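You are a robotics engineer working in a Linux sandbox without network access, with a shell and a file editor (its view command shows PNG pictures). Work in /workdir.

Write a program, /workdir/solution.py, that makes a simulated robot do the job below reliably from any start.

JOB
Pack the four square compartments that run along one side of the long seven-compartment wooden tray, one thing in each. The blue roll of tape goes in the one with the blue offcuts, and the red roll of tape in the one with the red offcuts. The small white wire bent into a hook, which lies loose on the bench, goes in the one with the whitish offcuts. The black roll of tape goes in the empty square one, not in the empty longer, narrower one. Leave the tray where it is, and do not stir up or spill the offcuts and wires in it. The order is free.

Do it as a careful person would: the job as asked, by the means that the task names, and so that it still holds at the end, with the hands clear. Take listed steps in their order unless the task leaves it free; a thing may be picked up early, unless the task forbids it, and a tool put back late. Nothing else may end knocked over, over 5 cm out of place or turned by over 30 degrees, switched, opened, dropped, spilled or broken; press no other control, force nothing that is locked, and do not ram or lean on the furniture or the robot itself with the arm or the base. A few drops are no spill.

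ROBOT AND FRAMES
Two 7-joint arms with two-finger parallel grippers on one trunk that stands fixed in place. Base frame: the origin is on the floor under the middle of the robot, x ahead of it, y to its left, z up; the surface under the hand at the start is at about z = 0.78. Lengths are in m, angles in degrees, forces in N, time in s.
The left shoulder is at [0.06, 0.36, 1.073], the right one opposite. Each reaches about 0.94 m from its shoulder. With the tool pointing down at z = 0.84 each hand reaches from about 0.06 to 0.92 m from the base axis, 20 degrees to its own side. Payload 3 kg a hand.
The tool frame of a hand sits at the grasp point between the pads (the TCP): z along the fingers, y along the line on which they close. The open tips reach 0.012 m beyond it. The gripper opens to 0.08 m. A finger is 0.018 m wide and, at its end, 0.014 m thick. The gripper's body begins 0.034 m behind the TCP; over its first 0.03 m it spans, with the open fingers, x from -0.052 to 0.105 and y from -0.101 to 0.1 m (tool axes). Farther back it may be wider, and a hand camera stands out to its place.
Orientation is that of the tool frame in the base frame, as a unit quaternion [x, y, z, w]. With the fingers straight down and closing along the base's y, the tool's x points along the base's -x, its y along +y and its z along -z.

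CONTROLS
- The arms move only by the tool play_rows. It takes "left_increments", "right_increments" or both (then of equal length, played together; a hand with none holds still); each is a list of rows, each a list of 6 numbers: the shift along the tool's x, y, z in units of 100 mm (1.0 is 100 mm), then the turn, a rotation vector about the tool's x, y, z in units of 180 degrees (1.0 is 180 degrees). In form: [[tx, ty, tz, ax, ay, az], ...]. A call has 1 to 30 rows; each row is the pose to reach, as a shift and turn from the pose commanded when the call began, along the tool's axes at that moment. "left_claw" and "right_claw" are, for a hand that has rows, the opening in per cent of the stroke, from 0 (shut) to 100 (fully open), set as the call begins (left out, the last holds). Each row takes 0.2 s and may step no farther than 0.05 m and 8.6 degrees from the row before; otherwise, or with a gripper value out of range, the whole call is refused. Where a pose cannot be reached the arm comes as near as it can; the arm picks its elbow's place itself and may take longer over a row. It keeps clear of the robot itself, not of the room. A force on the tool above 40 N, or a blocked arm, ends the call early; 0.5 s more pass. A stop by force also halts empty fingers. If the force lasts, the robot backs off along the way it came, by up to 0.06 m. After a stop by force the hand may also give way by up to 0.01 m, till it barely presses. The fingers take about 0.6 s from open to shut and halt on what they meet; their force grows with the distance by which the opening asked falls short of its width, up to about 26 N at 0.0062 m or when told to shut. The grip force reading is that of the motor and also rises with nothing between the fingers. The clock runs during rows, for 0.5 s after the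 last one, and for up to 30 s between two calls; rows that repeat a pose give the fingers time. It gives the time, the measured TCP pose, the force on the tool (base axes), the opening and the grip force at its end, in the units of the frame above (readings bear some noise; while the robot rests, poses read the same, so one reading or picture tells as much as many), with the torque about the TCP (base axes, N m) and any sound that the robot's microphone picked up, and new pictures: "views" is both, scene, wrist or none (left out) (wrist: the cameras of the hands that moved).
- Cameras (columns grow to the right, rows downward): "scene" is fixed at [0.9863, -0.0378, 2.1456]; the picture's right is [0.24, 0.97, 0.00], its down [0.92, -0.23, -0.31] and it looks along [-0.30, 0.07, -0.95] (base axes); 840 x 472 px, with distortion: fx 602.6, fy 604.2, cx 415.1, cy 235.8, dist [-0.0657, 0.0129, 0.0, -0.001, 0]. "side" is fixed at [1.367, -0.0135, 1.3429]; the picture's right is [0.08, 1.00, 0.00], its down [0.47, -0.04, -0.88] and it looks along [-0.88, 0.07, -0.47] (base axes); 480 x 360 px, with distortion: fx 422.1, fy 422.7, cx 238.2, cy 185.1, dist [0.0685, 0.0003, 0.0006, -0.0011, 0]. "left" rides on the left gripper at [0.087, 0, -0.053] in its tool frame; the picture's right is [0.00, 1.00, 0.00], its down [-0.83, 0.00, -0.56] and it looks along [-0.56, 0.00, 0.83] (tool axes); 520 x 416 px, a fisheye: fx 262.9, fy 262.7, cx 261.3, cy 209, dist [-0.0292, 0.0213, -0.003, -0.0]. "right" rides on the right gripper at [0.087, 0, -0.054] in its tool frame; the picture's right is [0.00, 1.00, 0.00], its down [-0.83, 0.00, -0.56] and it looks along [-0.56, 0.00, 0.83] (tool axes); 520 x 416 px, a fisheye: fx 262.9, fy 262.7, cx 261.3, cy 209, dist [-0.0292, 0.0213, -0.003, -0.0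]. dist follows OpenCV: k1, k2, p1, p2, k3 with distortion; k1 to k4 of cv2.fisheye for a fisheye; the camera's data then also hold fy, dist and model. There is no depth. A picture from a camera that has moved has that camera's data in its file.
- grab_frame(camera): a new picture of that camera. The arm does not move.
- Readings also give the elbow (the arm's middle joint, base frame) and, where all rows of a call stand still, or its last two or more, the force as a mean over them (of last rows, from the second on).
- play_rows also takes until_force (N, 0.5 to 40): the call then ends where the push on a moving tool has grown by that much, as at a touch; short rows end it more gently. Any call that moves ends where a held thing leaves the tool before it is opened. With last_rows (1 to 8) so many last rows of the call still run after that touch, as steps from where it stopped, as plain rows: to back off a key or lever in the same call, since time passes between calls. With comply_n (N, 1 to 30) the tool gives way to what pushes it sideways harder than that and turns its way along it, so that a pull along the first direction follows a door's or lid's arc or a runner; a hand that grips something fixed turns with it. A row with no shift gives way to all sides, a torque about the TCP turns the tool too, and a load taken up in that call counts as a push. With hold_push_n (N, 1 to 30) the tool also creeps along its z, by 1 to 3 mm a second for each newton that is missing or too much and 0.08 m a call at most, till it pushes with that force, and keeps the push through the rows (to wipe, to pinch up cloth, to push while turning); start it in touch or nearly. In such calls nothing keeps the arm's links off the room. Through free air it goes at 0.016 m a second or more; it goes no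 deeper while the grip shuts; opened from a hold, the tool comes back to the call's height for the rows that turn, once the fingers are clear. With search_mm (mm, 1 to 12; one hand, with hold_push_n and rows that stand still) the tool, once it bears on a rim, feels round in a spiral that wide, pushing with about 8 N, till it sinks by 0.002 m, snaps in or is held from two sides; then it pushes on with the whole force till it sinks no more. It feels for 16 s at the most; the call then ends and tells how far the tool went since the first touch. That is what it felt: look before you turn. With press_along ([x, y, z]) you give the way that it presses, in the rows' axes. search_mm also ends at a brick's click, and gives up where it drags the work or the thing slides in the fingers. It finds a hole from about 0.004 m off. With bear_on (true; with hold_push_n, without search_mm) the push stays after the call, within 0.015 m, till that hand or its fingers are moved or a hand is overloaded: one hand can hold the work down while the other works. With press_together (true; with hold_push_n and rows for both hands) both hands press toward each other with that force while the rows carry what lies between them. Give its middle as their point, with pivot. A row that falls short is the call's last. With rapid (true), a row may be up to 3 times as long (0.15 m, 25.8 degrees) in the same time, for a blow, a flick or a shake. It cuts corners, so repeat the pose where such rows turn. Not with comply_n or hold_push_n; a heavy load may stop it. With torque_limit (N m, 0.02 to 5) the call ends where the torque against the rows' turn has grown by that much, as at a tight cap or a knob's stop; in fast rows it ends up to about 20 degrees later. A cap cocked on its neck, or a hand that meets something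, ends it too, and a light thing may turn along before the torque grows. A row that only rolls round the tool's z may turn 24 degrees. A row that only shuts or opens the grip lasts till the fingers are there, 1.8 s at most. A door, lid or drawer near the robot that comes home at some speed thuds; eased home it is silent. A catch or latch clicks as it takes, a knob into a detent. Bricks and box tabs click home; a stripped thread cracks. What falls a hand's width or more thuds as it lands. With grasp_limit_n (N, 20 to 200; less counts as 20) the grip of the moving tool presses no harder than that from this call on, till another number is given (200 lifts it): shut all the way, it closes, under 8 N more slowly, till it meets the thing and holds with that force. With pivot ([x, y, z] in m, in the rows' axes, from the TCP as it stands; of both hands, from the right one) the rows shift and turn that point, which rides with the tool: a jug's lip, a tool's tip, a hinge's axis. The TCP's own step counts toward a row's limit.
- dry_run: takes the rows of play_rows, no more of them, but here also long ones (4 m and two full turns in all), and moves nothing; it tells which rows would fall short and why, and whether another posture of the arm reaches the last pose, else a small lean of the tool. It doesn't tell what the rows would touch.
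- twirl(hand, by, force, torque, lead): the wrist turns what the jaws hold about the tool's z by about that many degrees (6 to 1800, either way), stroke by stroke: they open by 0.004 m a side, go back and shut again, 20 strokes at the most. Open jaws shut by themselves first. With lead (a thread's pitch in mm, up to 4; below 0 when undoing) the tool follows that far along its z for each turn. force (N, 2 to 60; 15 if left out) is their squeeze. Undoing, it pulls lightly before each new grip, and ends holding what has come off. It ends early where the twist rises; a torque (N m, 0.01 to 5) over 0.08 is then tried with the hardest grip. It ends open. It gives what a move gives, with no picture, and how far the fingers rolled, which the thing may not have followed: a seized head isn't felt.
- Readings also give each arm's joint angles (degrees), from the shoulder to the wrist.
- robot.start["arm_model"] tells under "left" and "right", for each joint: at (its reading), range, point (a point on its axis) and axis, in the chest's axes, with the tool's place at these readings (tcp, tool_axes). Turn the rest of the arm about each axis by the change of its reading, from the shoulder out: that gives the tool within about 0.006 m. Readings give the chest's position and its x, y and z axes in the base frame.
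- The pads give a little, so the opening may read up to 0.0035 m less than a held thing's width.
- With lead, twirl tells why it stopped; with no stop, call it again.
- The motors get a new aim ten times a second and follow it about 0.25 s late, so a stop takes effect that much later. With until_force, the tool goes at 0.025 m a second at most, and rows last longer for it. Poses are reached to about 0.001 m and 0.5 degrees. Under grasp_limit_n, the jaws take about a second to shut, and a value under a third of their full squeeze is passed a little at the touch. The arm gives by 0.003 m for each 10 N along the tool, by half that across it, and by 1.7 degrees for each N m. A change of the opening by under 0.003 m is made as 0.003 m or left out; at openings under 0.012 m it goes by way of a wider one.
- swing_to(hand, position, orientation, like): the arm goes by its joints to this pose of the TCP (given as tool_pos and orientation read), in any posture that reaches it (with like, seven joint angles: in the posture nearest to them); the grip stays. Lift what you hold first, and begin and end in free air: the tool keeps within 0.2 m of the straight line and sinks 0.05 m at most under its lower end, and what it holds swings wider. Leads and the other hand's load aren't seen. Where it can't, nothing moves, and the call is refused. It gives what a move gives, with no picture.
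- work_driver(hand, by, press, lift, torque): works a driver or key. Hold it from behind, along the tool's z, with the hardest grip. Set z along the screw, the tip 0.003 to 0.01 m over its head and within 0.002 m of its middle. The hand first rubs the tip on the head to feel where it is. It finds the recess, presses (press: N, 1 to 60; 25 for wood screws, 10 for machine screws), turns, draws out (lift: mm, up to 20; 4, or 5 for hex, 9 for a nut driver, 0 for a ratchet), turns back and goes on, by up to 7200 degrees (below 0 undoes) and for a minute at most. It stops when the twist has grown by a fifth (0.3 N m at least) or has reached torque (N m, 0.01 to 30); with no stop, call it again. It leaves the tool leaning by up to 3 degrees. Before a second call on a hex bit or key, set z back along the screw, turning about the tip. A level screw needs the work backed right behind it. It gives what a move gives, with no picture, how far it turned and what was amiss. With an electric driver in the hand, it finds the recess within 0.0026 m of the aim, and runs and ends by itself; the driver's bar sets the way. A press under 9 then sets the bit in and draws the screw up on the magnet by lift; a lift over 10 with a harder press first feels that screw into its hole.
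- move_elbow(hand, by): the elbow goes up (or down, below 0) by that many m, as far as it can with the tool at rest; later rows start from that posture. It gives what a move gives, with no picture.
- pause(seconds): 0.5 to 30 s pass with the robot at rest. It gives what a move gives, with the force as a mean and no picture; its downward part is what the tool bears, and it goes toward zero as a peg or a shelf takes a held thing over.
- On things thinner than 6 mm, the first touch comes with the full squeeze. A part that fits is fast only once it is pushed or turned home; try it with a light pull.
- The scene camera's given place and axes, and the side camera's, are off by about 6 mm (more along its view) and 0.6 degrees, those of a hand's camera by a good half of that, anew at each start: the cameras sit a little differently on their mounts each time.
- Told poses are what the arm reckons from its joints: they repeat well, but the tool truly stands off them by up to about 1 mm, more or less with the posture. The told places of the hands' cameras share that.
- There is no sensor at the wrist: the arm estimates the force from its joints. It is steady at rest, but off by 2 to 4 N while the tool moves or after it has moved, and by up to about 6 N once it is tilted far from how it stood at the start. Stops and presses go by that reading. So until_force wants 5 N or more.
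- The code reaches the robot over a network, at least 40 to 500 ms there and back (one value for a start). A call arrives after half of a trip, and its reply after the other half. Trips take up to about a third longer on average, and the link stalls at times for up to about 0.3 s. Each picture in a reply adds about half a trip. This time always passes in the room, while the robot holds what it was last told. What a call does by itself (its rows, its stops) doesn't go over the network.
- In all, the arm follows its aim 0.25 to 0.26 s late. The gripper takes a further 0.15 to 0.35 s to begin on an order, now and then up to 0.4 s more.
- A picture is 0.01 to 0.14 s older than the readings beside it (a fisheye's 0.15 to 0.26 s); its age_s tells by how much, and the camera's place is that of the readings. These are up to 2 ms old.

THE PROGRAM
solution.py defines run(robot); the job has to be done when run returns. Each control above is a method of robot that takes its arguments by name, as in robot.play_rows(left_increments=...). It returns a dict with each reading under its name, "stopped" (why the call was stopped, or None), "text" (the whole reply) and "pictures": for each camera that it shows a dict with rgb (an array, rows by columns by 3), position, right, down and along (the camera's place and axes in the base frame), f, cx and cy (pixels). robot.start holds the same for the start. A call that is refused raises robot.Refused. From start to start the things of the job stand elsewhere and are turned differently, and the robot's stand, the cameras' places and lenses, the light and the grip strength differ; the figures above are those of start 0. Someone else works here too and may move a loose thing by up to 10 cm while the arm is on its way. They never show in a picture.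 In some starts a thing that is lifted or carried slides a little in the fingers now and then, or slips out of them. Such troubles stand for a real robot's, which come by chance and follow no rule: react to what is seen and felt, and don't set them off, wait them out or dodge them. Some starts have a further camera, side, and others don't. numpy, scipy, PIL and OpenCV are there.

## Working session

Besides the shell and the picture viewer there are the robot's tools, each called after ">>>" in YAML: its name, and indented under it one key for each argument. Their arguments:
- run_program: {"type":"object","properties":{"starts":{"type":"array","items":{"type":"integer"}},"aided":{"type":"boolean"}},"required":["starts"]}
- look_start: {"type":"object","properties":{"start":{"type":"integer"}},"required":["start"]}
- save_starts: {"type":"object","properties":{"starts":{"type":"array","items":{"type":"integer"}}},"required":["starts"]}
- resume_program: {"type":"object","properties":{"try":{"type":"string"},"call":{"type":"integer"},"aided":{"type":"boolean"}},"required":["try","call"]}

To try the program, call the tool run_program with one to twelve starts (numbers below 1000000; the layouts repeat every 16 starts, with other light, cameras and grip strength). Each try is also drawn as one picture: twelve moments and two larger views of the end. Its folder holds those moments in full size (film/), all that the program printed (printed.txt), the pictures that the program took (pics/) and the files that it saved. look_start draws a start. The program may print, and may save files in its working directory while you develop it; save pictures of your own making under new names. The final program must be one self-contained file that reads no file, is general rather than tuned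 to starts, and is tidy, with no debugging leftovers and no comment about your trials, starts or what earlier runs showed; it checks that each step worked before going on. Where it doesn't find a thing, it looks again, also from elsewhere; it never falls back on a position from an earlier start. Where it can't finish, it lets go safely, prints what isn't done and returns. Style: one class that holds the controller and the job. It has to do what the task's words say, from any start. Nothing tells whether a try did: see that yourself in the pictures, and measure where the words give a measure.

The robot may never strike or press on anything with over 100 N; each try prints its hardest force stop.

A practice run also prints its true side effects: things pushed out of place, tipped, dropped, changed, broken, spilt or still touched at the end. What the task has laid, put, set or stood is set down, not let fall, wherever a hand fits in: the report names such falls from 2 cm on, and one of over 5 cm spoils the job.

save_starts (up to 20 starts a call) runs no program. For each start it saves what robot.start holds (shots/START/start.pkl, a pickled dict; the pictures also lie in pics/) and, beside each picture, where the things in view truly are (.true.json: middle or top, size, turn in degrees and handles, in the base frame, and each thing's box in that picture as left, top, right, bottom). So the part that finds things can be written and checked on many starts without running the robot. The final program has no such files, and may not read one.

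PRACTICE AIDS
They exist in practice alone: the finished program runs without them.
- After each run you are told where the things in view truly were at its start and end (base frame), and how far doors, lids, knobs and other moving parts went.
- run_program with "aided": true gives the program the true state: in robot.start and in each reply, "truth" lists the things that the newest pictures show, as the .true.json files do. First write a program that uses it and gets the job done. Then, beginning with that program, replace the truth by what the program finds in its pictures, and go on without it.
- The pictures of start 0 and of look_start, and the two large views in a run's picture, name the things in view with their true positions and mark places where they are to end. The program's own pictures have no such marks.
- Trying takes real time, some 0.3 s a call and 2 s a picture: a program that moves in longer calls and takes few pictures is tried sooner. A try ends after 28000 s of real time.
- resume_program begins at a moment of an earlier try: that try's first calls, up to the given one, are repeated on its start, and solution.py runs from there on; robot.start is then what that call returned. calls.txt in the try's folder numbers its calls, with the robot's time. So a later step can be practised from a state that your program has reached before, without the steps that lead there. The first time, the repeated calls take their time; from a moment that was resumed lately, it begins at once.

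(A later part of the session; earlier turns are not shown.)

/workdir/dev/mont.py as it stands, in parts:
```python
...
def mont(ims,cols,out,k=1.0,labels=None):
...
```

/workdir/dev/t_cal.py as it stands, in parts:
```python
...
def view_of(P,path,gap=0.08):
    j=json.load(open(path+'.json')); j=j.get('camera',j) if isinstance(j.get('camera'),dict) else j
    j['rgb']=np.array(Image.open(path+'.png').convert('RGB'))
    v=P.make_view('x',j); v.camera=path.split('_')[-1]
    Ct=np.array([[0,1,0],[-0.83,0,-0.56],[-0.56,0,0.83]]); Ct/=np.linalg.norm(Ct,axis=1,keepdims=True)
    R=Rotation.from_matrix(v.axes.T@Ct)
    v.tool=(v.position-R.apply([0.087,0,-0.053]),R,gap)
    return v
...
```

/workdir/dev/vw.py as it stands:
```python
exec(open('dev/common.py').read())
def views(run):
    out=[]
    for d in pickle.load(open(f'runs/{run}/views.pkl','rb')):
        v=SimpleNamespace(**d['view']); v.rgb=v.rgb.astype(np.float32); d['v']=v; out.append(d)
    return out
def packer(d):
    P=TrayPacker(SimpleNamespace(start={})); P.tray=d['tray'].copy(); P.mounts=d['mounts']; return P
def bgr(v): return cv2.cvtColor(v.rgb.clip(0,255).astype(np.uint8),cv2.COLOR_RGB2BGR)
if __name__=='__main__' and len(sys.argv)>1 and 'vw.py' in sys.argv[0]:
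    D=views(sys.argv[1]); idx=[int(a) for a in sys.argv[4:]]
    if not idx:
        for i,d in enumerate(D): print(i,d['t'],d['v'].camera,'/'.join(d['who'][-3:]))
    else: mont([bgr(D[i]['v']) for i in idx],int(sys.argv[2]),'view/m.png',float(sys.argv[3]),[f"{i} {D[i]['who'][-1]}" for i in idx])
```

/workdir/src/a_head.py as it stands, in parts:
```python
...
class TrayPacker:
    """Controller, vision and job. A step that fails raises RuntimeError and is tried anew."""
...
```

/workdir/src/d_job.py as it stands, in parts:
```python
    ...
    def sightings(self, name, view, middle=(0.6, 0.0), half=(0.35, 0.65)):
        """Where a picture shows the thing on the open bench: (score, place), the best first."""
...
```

>>> run_program:
  starts: [4806,20002,20004,20008,20009,31011,31014,45005,45010,77002,77003]

```text
start 4806: the program ran to its end; ended at 240 s after 125 calls; force stops 0; side effects: none; picture: runs/020_start4806/film.png
truly, at the start (base frame, m): insulating tape middle [0.66, 0.208, 0.789], turned -85.0 degrees; empty square compartment top [0.695, 0.115, 0.784], turned 0.0 degrees; hooked white wire middle [0.617, 0.119, 0.782], turned 107.0 degrees; white offcut compartment top [0.695, 0.035, 0.784], turned 0.0 degrees; insulating tape middle [0.734, -0.262, 0.789], turned -145.0 degrees; red offcut compartment top [0.695, -0.041, 0.784], turned 0.0 degrees; insulating tape middle [0.565, -0.19, 0.789], turned -15.0 degrees; blue offcut compartment top [0.695, -0.117, 0.784], turned 0.0 degrees; blue insulation offcut middle [0.673, -0.118, 0.788], turned 144.0 degrees; blue insulation offcut middle [0.676, -0.123, 0.786], turned 36.0 degrees; blue insulation offcut middle [0.684, -0.13, 0.786], turned 0.0 degrees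; blue insulation offcut middle [0.687, -0.123, 0.787], turned 19.0 degrees; blue insulation offcut middle [0.698, -0.145, 0.786], turned 17.0 degrees; blue insulation offcut middle [0.68, -0.113, 0.786], turned -6.0 degrees; blue insulation offcut middle [0.705, -0.149, 0.786], turned 15.0 degrees; blue insulation offcut middle [0.693, -0.113, 0.79], turned 89.0 degrees
truly, at the end (base frame, m): insulating tape middle [0.693, 0.115, 0.793], turned -39.0 degrees; empty square compartment top [0.695, 0.115, 0.784], turned 0.0 degrees; hooked white wire middle [0.696, 0.025, 0.789], turned 86.0 degrees; white offcut compartment top [0.695, 0.035, 0.784], turned 0.0 degrees; insulating tape middle [0.695, -0.039, 0.805], turned 151.0 degrees; red offcut compartment top [0.695, -0.041, 0.784], turned 0.0 degrees; insulating tape middle [0.691, -0.116, 0.801], turned -18.0 degrees; blue offcut compartment top [0.695, -0.117, 0.784], turned 0.0 degrees
All four are packed.

start 20002: the program ran to its end; ended at 247 s after 123 calls; force stops 0; side effects: none; picture: runs/020_start20002/film.png
truly, at the start (base frame, m): insulating tape middle [0.559, 0.405, 0.789], turned -161.0 degrees; empty square compartment top [0.695, 0.115, 0.784], turned 0.0 degrees; hooked white wire middle [0.622, 0.338, 0.782], turned -16.0 degrees; white offcut compartment top [0.695, 0.036, 0.784], turned 0.0 degrees; insulating tape middle [0.528, -0.3, 0.789], turned -41.0 degrees; red offcut compartment top [0.695, -0.041, 0.784], turned 0.0 degrees; insulating tape middle [0.525, -0.194, 0.789], turned 98.0 degrees; blue offcut compartment top [0.695, -0.117, 0.784], turned 0.0 degrees; blue insulation offcut middle [0.673, -0.118, 0.788], turned 144.0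 degrees; blue insulation offcut middle [0.676, -0.123, 0.786], turned 36.0 degrees; blue insulation offcut middle [0.684, -0.129, 0.786], turned 0.0 degrees; blue insulation offcut middle [0.687, -0.123, 0.787], turned 19.0 degrees; blue insulation offcut middle [0.68, -0.112, 0.786], turned -6.0 degrees; blue insulation offcut middle [0.698, -0.145, 0.786], turned 17.0 degrees; blue insulation offcut middle [0.693, -0.113, 0.79], turned 89.0 degrees; blue insulation offcut middle [0.705, -0.149, 0.786], turned 15.0 degrees
truly, at the end (base frame, m): insulating tape middle [0.695, 0.114, 0.793], turned -158.0 degrees; empty square compartment top [0.695, 0.115, 0.784], turned 0.0 degrees; hooked white wire middle [0.686, 0.038, 0.787], turned -88.0 degrees; white offcut compartment top [0.695, 0.036, 0.784], turned 0.0 degrees; insulating tape middle [0.697, -0.039, 0.806], turned -40.0 degrees; red offcut compartment top [0.695, -0.041, 0.784], turned 0.0 degrees; insulating tape middle [0.694, -0.115, 0.801], turned 90.0 degrees; blue offcut compartment top [0.695, -0.117, 0.784], turned 0.0 degrees
truly, parts that move: tester power switch turns from -7 (shut) to 7 (open) degrees: -7 at the start, -7 to -7 on the way, -7 at the end
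blue roll: it is not lying where it was just seen
All four are packed.

start 20004: the program ran to its end; ended at 232 s after 114 calls; force stops 0; side effects: none; picture: runs/020_start20004/film.png
truly, at the start (base frame, m): insulating tape middle [0.747, 0.352, 0.789], turned 80.0 degrees; empty square compartment top [0.745, 0.115, 0.784], turned 0.0 degrees; hooked white wire middle [0.551, 0.041, 0.782], turned 96.0 degrees; white offcut compartment top [0.745, 0.036, 0.784], turned 0.0 degrees; insulating tape middle [0.745, -0.247, 0.789], turned 137.0 degrees; red offcut compartment top [0.745, -0.041, 0.784], turned 0.0 degrees; insulating tape middle [0.679, -0.423, 0.789], turned 51.0 degrees; blue offcut compartment top [0.745, -0.117, 0.784], turned 0.0 degrees; short blue wire middle [0.756, -0.112, 0.793], turned 74.0 degrees; short white wire middle [0.747, -0.024, 0.795], turned 34.0 degrees; short blue wire middle [0.808, 0.024, 0.829], turned 142.0 degrees; short blue wire middle [0.813, 0.014, 0.831], turned 135.0 degrees; short blue wire middle [0.811, 0.008, 0.83], turned 120.0 degrees; short red wire middle [0.824, 0.04, 0.821], turned 88.0 degrees; short white wire middle [0.825, -0.016, 0.833], turned 28.0 degrees; long offcut tray middle [0.78, 0.0, 0.812], turned 0.0 degrees
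truly, at the end (base frame, m): insulating tape middle [0.745, 0.114, 0.793], turned 83.0 degrees; empty square compartment top [0.745, 0.115, 0.784], turned 0.0 degrees; hooked white wire middle [0.761, 0.031, 0.789], turned 19.0 degrees; white offcut compartment top [0.745, 0.036, 0.784], turned 0.0 degrees; insulating tape middle [0.745, -0.038, 0.805], turned 74.0 degrees; red offcut compartment top [0.745, -0.041, 0.784], turned 0.0 degrees; insulating tape middle [0.746, -0.117, 0.803], turned 54.0 degrees; blue offcut compartment top [0.745, -0.117, 0.784], turned 0.0 degrees
truly, parts that move: pliers handle turns from 0 (shut) to 30 (open) degrees: 0 at the start, 0 to 0 on the way, 0 at the end
All four are packed.

start 20008: the program ran to its end; ended at 212 s after 119 calls; force stops 0; side effects: none; picture: runs/020_start20008/film.png
truly, at the start (base frame, m): insulating tape middle [0.585, 0.476, 0.789], turned 65.0 degrees; empty square compartment top [0.695, 0.115, 0.784], turned 0.0 degrees; hooked white wire middle [0.552, 0.248, 0.782], turned -26.0 degrees; white offcut compartment top [0.695, 0.036, 0.784], turned 0.0 degrees; insulating tape middle [0.57, -0.071, 0.789], turned 109.0 degrees; red offcut compartment top [0.695, -0.041, 0.784], turned 0.0 degrees; insulating tape middle [0.619, -0.226, 0.789], turned -103.0 degrees; blue offcut compartment top [0.695, -0.117, 0.784], turned 0.0 degrees; blue insulation offcut middle [0.68, -0.112, 0.786], turned -6.0 degrees; blue insulation offcut middle [0.698, -0.145, 0.786], turned 17.0 degrees; blue insulation offcut middle [0.698, -0.113, 0.79], turned 95.0 degrees; blue insulation offcut middle [0.705, -0.149, 0.786], turned 15.0 degrees; blue insulation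 offcut middle [0.689, -0.098, 0.788], turned 50.0 degrees; short blue wire middle [0.706, -0.112, 0.793], turned 74.0 degrees; blue insulation offcut middle [0.706, -0.127, 0.786], turned 73.0 degrees; blue insulation offcut middle [0.703, -0.095, 0.789], turned 73.0 degrees
truly, at the end (base frame, m): insulating tape middle [0.695, 0.116, 0.793], turned 60.0 degrees; empty square compartment top [0.695, 0.115, 0.784], turned 0.0 degrees; hooked white wire middle [0.687, 0.041, 0.787], turned -99.0 degrees; white offcut compartment top [0.695, 0.036, 0.784], turned 0.0 degrees; insulating tape middle [0.696, -0.04, 0.805], turned 106.0 degrees; red offcut compartment top [0.695, -0.041, 0.784], turned 0.0 degrees; insulating tape middle [0.696, -0.118, 0.803], turned -119.0 degrees; blue offcut compartment top [0.695, -0.117, 0.784], turned 0.0 degrees
truly, parts that move: tester power switch turns from -7 (shut) to 7 (open) degrees: -7 at the start, -7 to -7 on the way, -7 at the end
All four are packed.

start 20009: the program ran to its end; ended at 239 s after 117 calls; force stops 0; side effects: none; picture: runs/020_start20009/film.png
truly, at the start (base frame, m): insulating tape middle [0.524, 0.43, 0.789], turned -120.0 degrees; empty square compartment top [0.695, 0.115, 0.784], turned 0.0 degrees; hooked white wire middle [0.5, 0.073, 0.782], turned 91.0 degrees; white offcut compartment top [0.695, 0.035, 0.784], turned 0.0 degrees; insulating tape middle [0.578, -0.029, 0.789], turned 164.0 degrees; red offcut compartment top [0.695, -0.041, 0.784], turned 0.0 degrees; insulating tape middle [0.69, -0.402, 0.789], turned 118.0 degrees; blue offcut compartment top [0.695, -0.117, 0.784], turned 0.0 degrees; short blue wire middle [0.706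, -0.112, 0.793], turned 74.0 degrees; short white wire middle [0.775, -0.016, 0.833], turned 28.0 degrees; long offcut tray middle [0.73, 0.0, 0.812], turned 0.0 degrees; short blue wire middle [0.761, 0.008, 0.83], turned 120.0 degrees; short white wire middle [0.776, -0.002, 0.835], turned 55.0 degrees; taped red wire bundle middle [0.748, 0.005, 0.809], turned 90.0 degrees; short blue wire middle [0.758, 0.024, 0.829], turned 142.0 degrees; short blue wire middle [0.776, 0.02, 0.83], turned 132.0 degrees
truly, at the end (base frame, m): insulating tape middle [0.695, 0.116, 0.793], turned -133.0 degrees; empty square compartment top [0.695, 0.115, 0.784], turned 0.0 degrees; hooked white wire middle [0.712, 0.032, 0.789], turned 21.0 degrees; white offcut compartment top [0.695, 0.035, 0.784], turned 0.0 degrees; insulating tape middle [0.696, -0.039, 0.805], turned 159.0 degrees; red offcut compartment top [0.695, -0.041, 0.784], turned 0.0 degrees; insulating tape middle [0.693, -0.116, 0.801], turned 132.0 degrees; blue offcut compartment top [0.695, -0.117, 0.784], turned 0.0 degrees
truly, parts that move: pliers handle turns from 0 (shut) to 30 (open) degrees: 0 at the start, 0 to 0 on the way, 0 at the end; tester power switch turns from -7 (shut) to 7 (open) degrees: -7 at the start, -7 to -7 on the way, -7 at the end
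All four are packed.

start 31011: the program ran to its end; ended at 243 s after 130 calls; force stops 0; side effects: none; picture: runs/020_start31011/film.png
truly, at the start (base frame, m): insulating tape middle [0.746, 0.243, 0.789], turned -141.0 degrees; empty square compartment top [0.745, 0.065, 0.784], turned 0.0 degrees; hooked white wire middle [0.65, 0.036, 0.782], turned -179.0 degrees; white offcut compartment top [0.745, -0.014, 0.784], turned 0.0 degrees; insulating tape middle [0.575, -0.137, 0.789], turned 160.0 degrees; red offcut compartment top [0.745, -0.091, 0.784], turned 0.0 degrees; insulating tape middle [0.639, -0.272, 0.789], turned 138.0 degrees; blue offcut compartment top [0.745, -0.167, 0.784], turned 0.0 degrees; blue insulation offcut middle [0.723, -0.168, 0.788], turned 144.0 degrees; blue insulation offcut middle [0.726, -0.173, 0.786], turned 36.0 degrees; blue insulation offcut middle [0.748, -0.195, 0.786], turned 17.0 degrees; blue insulation offcut middle [0.737, -0.173, 0.787], turned 19.0 degrees; blue insulation offcut middle [0.73, -0.162, 0.786], turned -6.0 degrees; blue insulation offcut middle [0.755, -0.199, 0.786], turned 15.0 degrees; blue insulation offcut middle [0.748, -0.163, 0.79], turned 95.0 degrees; short blue wire middle [0.756, -0.162, 0.793], turned 74.0 degrees
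truly, at the end (base frame, m): insulating tape middle [0.744, 0.065, 0.793], turned -144.0 degrees; empty square compartment top [0.745, 0.065, 0.784], turned 0.0 degrees; hooked white wire middle [0.745, -0.024, 0.789], turned 90.0 degrees; white offcut compartment top [0.745, -0.014, 0.784], turned 0.0 degrees; insulating tape middle [0.745, -0.089, 0.805], turned 155.0 degrees; red offcut compartment top [0.745, -0.091, 0.784], turned 0.0 degrees; insulating tape middle [0.743, -0.166, 0.801], turned 135.0 degrees; blue offcut compartment top [0.745, -0.167, 0.784], turned 0.0 degrees
All four are packed.

start 31014: the program ran to its end; ended at 261 s after 125 calls; force stops 0; side effects: none; picture: runs/020_start31014/film.png
truly, at the start (base frame, m): insulating tape middle [0.66, 0.208, 0.789], turned -85.0 degrees; empty square compartment top [0.695, 0.115, 0.784], turned 0.0 degrees; hooked white wire middle [0.617, 0.119, 0.782], turned 107.0 degrees; white offcut compartment top [0.695, 0.036, 0.784], turned 0.0 degrees; insulating tape middle [0.734, -0.262, 0.789], turned -145.0 degrees; red offcut compartment top [0.695, -0.041, 0.784], turned 0.0 degrees; insulating tape middle [0.565, -0.19, 0.789], turned -15.0 degrees; blue offcut compartment top [0.695, -0.117, 0.784], turned 0.0 degrees; short blue wire middle [0.706, -0.112, 0.793], turned 74.0 degrees; red insulation offcut middle [0.681, -0.059, 0.788], turned 122.0 degrees; short blue wire middle [0.753, 0.03, 0.823], turned 69.0 degrees; white insulation offcut middle [0.699, 0.04, 0.789], turned 79.0 degrees; short blue wire middle [0.758, 0.024, 0.829], turned 142.0 degrees; white insulation offcut middle [0.715, 0.046, 0.789], turned 73.0 degrees; short red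 wire middle [0.774, 0.045, 0.821], turned 43.0 degrees; red insulation offcut middle [0.697, -0.048, 0.792], turned 60.0 degrees
truly, at the end (base frame, m): insulating tape middle [0.694, 0.115, 0.793], turned -39.0 degrees; empty square compartment top [0.695, 0.115, 0.784], turned 0.0 degrees; hooked white wire middle [0.697, 0.024, 0.789], turned 86.0 degrees; white offcut compartment top [0.695, 0.036, 0.784], turned 0.0 degrees; insulating tape middle [0.697, -0.04, 0.805], turned 145.0 degrees; red offcut compartment top [0.695, -0.041, 0.784], turned 0.0 degrees; insulating tape middle [0.691, -0.117, 0.8], turned -18.0 degrees; blue offcut compartment top [0.695, -0.117, 0.784], turned 0.0 degrees
truly, parts that move: pliers handle turns from 0 (shut) to 30 (open) degrees: 0 at the start, 0 to 0 on the way, 0 at the end
All four are packed.

start 45005: the program ran to its end; ended at 222 s after 117 calls; force stops 0; side effects: none; picture: runs/020_start45005/film.png
truly, at the start (base frame, m): insulating tape middle [0.634, 0.454, 0.789], turned -177.0 degrees; empty square compartment top [0.645, 0.115, 0.784], turned 0.0 degrees; hooked white wire middle [0.498, 0.178, 0.782], turned -18.0 degrees; white offcut compartment top [0.645, 0.036, 0.784], turned 0.0 degrees; insulating tape middle [0.539, 0.104, 0.789], turned 91.0 degrees; red offcut compartment top [0.645, -0.041, 0.784], turned 0.0 degrees; insulating tape middle [0.606, -0.464, 0.789], turned -135.0 degrees; blue offcut compartment top [0.645, -0.117, 0.784], turned 0.0 degrees; short blue wire middle [0.656, -0.112, 0.793], turned 74.0 degrees; blue insulation offcut middle [0.648, -0.113, 0.79], turned 95.0 degrees; blue insulation offcut middle [0.63, -0.112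, 0.786], turned -6.0 degrees; short white wire middle [0.725, -0.016, 0.833], turned 28.0 degrees; short blue wire middle [0.735, -0.013, 0.832], turned 124.0 degrees; short red wire middle [0.737, -0.024, 0.825], turned 58.0 degrees; short white wire middle [0.726, -0.002, 0.835], turned 55.0 degrees; short white wire middle [0.711, -0.012, 0.824], turned 71.0 degrees
truly, at the end (base frame, m): insulating tape middle [0.643, 0.115, 0.793], turned -180.0 degrees; empty square compartment top [0.645, 0.115, 0.784], turned 0.0 degrees; hooked white wire middle [0.644, 0.046, 0.792], turned -91.0 degrees; white offcut compartment top [0.645, 0.036, 0.784], turned 0.0 degrees; insulating tape middle [0.645, -0.04, 0.805], turned 85.0 degrees; red offcut compartment top [0.645, -0.041, 0.784], turned 0.0 degrees; insulating tape middle [0.64, -0.116, 0.801], turned -141.0 degrees; blue offcut compartment top [0.645, -0.117, 0.784], turned 0.0 degrees; tall blue housing middle [0.765, 0.535, 0.812], turned -104.0 degrees
truly, parts that move: pliers handle turns from 0 (shut) to 30 (open) degrees: 0 at the start, 0 to 0 on the way, 0 at the end; white switch third rocker turns from -7 (shut) to 7 (open) degrees: 7 at the start, 7 to 7 on the way, 7 at the end; tester power switch turns from -7 (shut) to 7 (open) degrees: -7 at the start, -7 to -7 on the way, -7 at the end
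All four are packed.

start 45010: the program ran to its end; ended at 243 s after 119 calls; force stops 0; side effects: none; picture: runs/020_start45010/film.png
truly, at the start (base frame, m): insulating tape middle [0.559, 0.405, 0.789], turned -161.0 degrees; empty square compartment top [0.695, 0.115, 0.784], turned 0.0 degrees; hooked white wire middle [0.622, 0.338, 0.782], turned -16.0 degrees; white offcut compartment top [0.695, 0.036, 0.784], turned 0.0 degrees; insulating tape middle [0.528, -0.3, 0.789], turned -41.0 degrees; red offcut compartment top [0.695, -0.041, 0.784], turned 0.0 degrees; insulating tape middle [0.525, -0.194, 0.789], turned 98.0 degrees; blue offcut compartment top [0.695, -0.117, 0.784], turned 0.0 degrees; blue insulation offcut middle [0.698, -0.145, 0.786], turned 17.0 degrees; short blue wire middle [0.706, -0.112, 0.793], turned 74.0 degrees; blue insulation offcut middle [0.698, -0.113, 0.79], turned 95.0 degrees; blue insulation offcut middle [0.705, -0.149, 0.786], turned 15.0 degrees; white insulation offcut middle [0.704, 0.064, 0.789], turned -175.0 degrees; blue insulation offcut middle [0.689, -0.098, 0.788], turned 50.0 degrees; blue insulation offcut middle [0.707, -0.098, 0.79], turned 67.0 degrees; blue insulation offcut middle [0.703, -0.095, 0.789], turned 73.0 degrees
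truly, at the end (base frame, m): insulating tape middle [0.693, 0.115, 0.793], turned -159.0 degrees; empty square compartment top [0.695, 0.115, 0.784], turned 0.0 degrees; hooked white wire middle [0.696, 0.044, 0.791], turned -95.0 degrees; white offcut compartment top [0.695, 0.036, 0.784], turned 0.0 degrees; insulating tape middle [0.695, -0.039, 0.805], turned -37.0 degrees; red offcut compartment top [0.695, -0.041, 0.784], turned 0.0 degrees; insulating tape middle [0.69, -0.115, 0.8], turned 87.0 degrees; blue offcut compartment top [0.695, -0.117, 0.784], turned 0.0 degrees
truly, parts that move: tester power switch turns from -7 (shut) to 7 (open) degrees: -7 at the start, -7 to -7 on the way, -7 at the end
All four are packed.

start 77002: the program ran to its end; ended at 263 s after 122 calls; force stops 0; side effects: none; picture: runs/020_start77002/film.png
truly, at the start (base frame, m): insulating tape middle [0.62, 0.405, 0.789], turned -112.0 degrees; empty square compartment top [0.695, 0.065, 0.784], turned 0.0 degrees; hooked white wire middle [0.536, 0.288, 0.782], turned 159.0 degrees; white offcut compartment top [0.695, -0.015, 0.784], turned 0.0 degrees; insulating tape middle [0.572, -0.037, 0.789], turned 116.0 degrees; red offcut compartment top [0.695, -0.091, 0.784], turned 0.0 degrees; insulating tape middle [0.723, -0.278, 0.789], turned 55.0 degrees; blue offcut compartment top [0.695, -0.167, 0.784], turned 0.0 degrees; short white wire middle [0.775, -0.066, 0.833], turned 28.0 degrees; short white wire middle [0.767, -0.07, 0.826], turned 71.0 degrees; short blue wire middle [0.706, -0.162, 0.793], turned 74.0 degrees; short white wire middle [0.776, -0.052, 0.835], turned 55.0 degrees; blue insulation offcut middle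 [0.693, -0.163, 0.79], turned 89.0 degrees; blue insulation offcut middle [0.673, -0.168, 0.788], turned 144.0 degrees; blue insulation offcut middle [0.698, -0.164, 0.79], turned 95.0 degrees; short white wire middle [0.774, -0.094, 0.818], turned 9.0 degrees
truly, at the end (base frame, m): insulating tape middle [0.696, 0.065, 0.793], turned -116.0 degrees; empty square compartment top [0.695, 0.065, 0.784], turned 0.0 degrees; hooked white wire middle [0.694, -0.026, 0.789], turned 89.0 degrees; white offcut compartment top [0.695, -0.015, 0.784], turned 0.0 degrees; insulating tape middle [0.696, -0.091, 0.805], turned 119.0 degrees; red offcut compartment top [0.695, -0.091, 0.784], turned 0.0 degrees; insulating tape middle [0.691, -0.166, 0.8], turned -27.0 degrees; blue offcut compartment top [0.695, -0.167, 0.784], turned 0.0 degrees
truly, parts that move: tester power switch turns from -7 (shut) to 7 (open) degrees: -7 at the start, -7 to -7 on the way, -7 at the end
All four are packed.

start 77003: the program ran to its end; ended at 227 s after 121 calls; force stops 0; side effects: none; picture: runs/020_start77003/film.png
truly, at the start (base frame, m): insulating tape middle [0.674, 0.324, 0.789], turned -164.0 degrees; empty square compartment top [0.745, 0.115, 0.784], turned 0.0 degrees; hooked white wire middle [0.581, 0.216, 0.782], turned 4.0 degrees; white offcut compartment top [0.745, 0.036, 0.784], turned 0.0 degrees; insulating tape middle [0.568, -0.19, 0.789], turned -158.0 degrees; red offcut compartment top [0.745, -0.041, 0.784], turned 0.0 degrees; insulating tape middle [0.721, -0.311, 0.789], turned -18.0 degrees; blue offcut compartment top [0.745, -0.117, 0.784], turned 0.0 degrees; blue insulation offcut middle [0.723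, -0.118, 0.788], turned 144.0 degrees; blue insulation offcut middle [0.726, -0.123, 0.786], turned 36.0 degrees; blue insulation offcut middle [0.748, -0.145, 0.786], turned 17.0 degrees; blue insulation offcut middle [0.737, -0.123, 0.787], turned 19.0 degrees; blue insulation offcut middle [0.755, -0.149, 0.786], turned 15.0 degrees; blue insulation offcut middle [0.73, -0.112, 0.786], turned -6.0 degrees; blue insulation offcut middle [0.743, -0.113, 0.79], turned 89.0 degrees; short blue wire middle [0.756, -0.112, 0.793], turned 74.0 degrees
truly, at the end (base frame, m): insulating tape middle [0.745, 0.115, 0.793], turned -163.0 degrees; empty square compartment top [0.745, 0.115, 0.784], turned 0.0 degrees; hooked white wire middle [0.763, 0.033, 0.789], turned 24.0 degrees; white offcut compartment top [0.745, 0.036, 0.784], turned 0.0 degrees; insulating tape middle [0.745, -0.04, 0.805], turned 116.0 degrees; red offcut compartment top [0.745, -0.041, 0.784], turned 0.0 degrees; insulating tape middle [0.743, -0.116, 0.801], turned -24.0 degrees; blue offcut compartment top [0.745, -0.117, 0.784], turned 0.0 degrees
red roll: it is not lying where it was just seen
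All four are packed.
```

```bash
cd /workdir && cat > dev/t_end.py <<'EOF'
src=open('dev/t_cal.py').read().split("if __name__=='__main__':\n    P=")[0]
exec(src)
P=TrayPacker(SimpleNamespace(start={}))
tiles=[];labs=[]
for r in sorted(glob.glob('runs/020_*')):
    f=sorted(p for p in glob.glob(r+'/pics/*.png') if p.endswith(('left.png','right.png')))[-1]
    tiles.append(cv2.imread(f)[40:330]); labs.append(r[9:])
mont(tiles,3,'view/ends.png',1.0,labs)
for r,name in (('020_start20002','blue'),('020_start77003','red')):
    print(r)
    for f in sorted(glob.glob(f'runs/{r}/pics/*.png')):
        if not f.endswith(('left.png','right.png')) or '000_' in f: continue
        v=view_of(P,f[:-4],0.0)
        if v.tool[0][2]>0.96: continue
        found=[(round(float(s),2),p[:2].round(3).tolist()) for s,p in P.sightings(name,v,v.tool[0][:2],(0.14,0.14))]
        if found: print('  ',os.path.basename(f),v.tool[0],found)
EOF
python3 dev/t_end.py
```

```text
020_start20002
   020_right.png [ 0.525 -0.166  0.952] [(0.89, [0.521, -0.194])]
   022_right.png [ 0.525 -0.192  0.901] [(0.81, [0.523, -0.193])]
   027_right.png [ 0.525 -0.192  0.952] [(0.9, [0.59, -0.215])]
   029_right.png [ 0.593 -0.214  0.901] [(0.88, [0.591, -0.214])]
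   031_right.png [ 0.594 -0.213  0.847] [(0.78, [0.592, -0.215])]
   083_right.png [ 0.716 -0.038  0.954] [(0.6, [0.693, -0.122])]
020_start77003
   047_right.png [ 0.571 -0.186  0.952] [(0.99, [0.567, -0.186])]
   050_right.png [ 0.569 -0.188  0.901] [(0.98, [0.567, -0.187])]
   054_right.png [ 0.569 -0.188  0.952] [(0.99, [0.649, -0.187])]
   057_right.png [ 0.65  -0.188  0.901] [(0.92, [0.648, -0.19])]
   059_right.png [ 0.65  -0.189  0.847] [(0.85, [0.648, -0.191])]
   081_right.png [ 0.766 -0.04   0.954] [(0.91, [0.75, -0.037])]
   123_left.png [0.765 0.037 0.955] [(0.68, [0.75, -0.045])]
   146_left.png [0.766 0.036 0.954] [(0.6, [0.749, -0.044])]
```

View /workdir/view/ends.png

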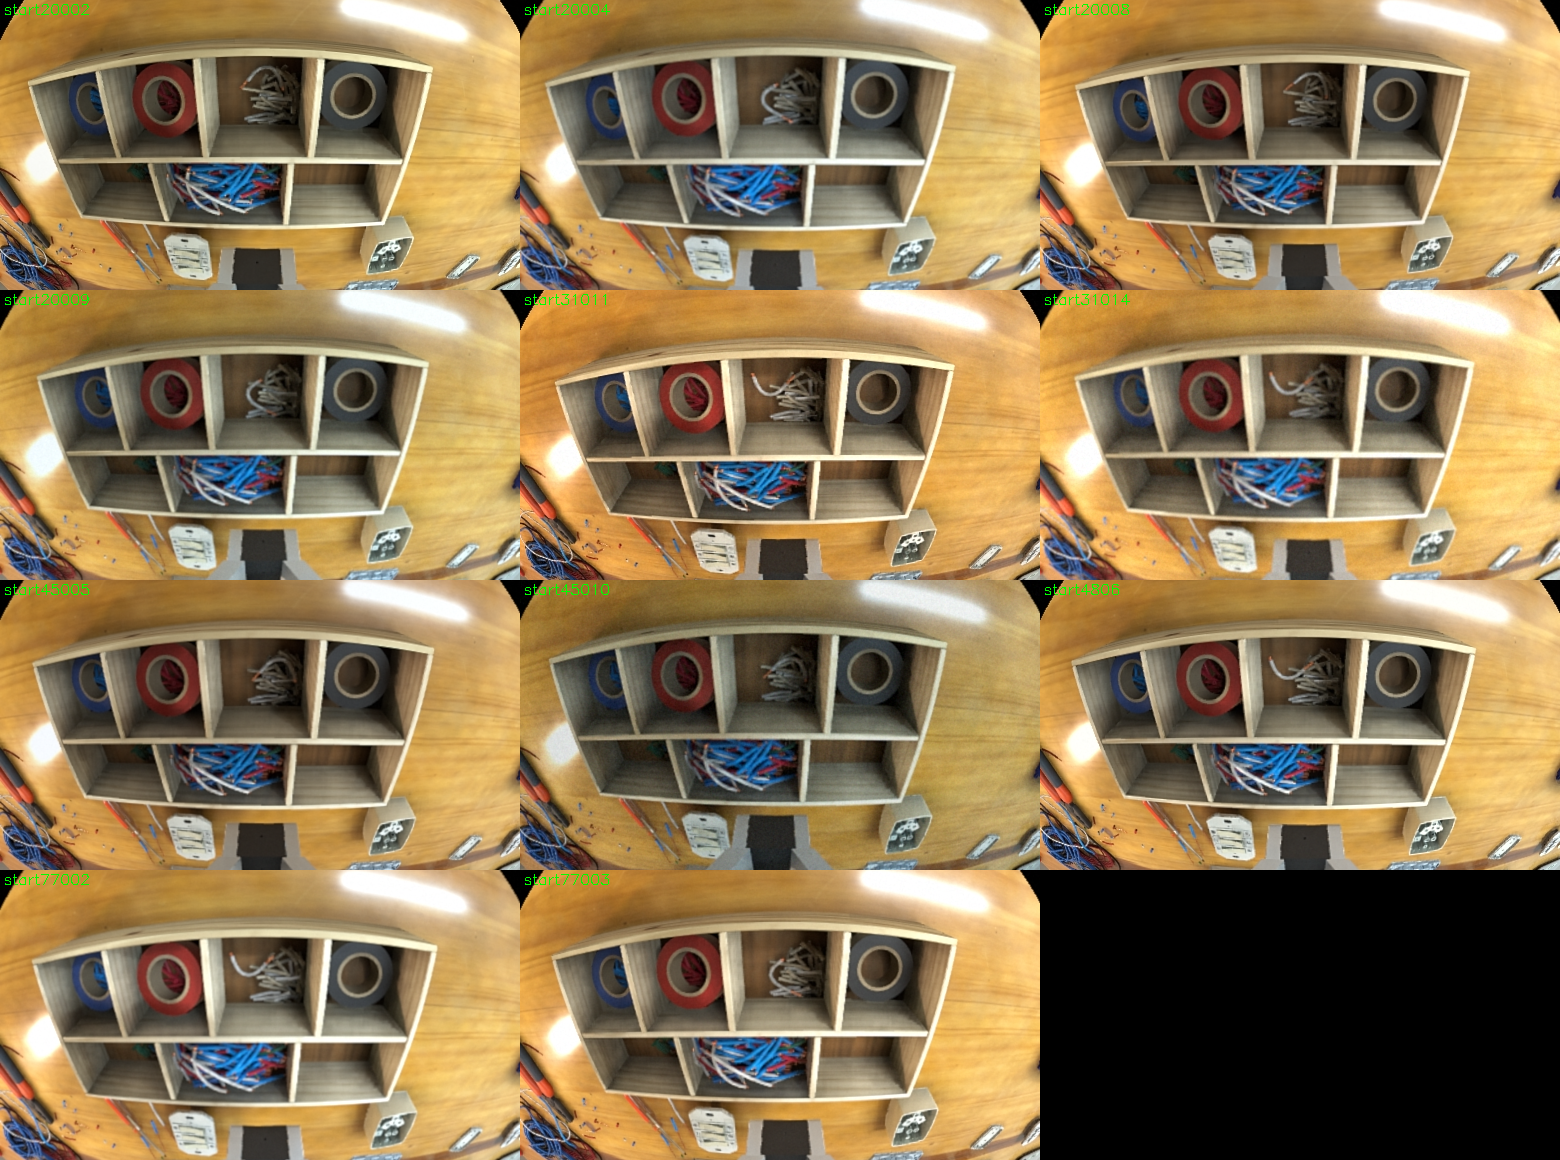

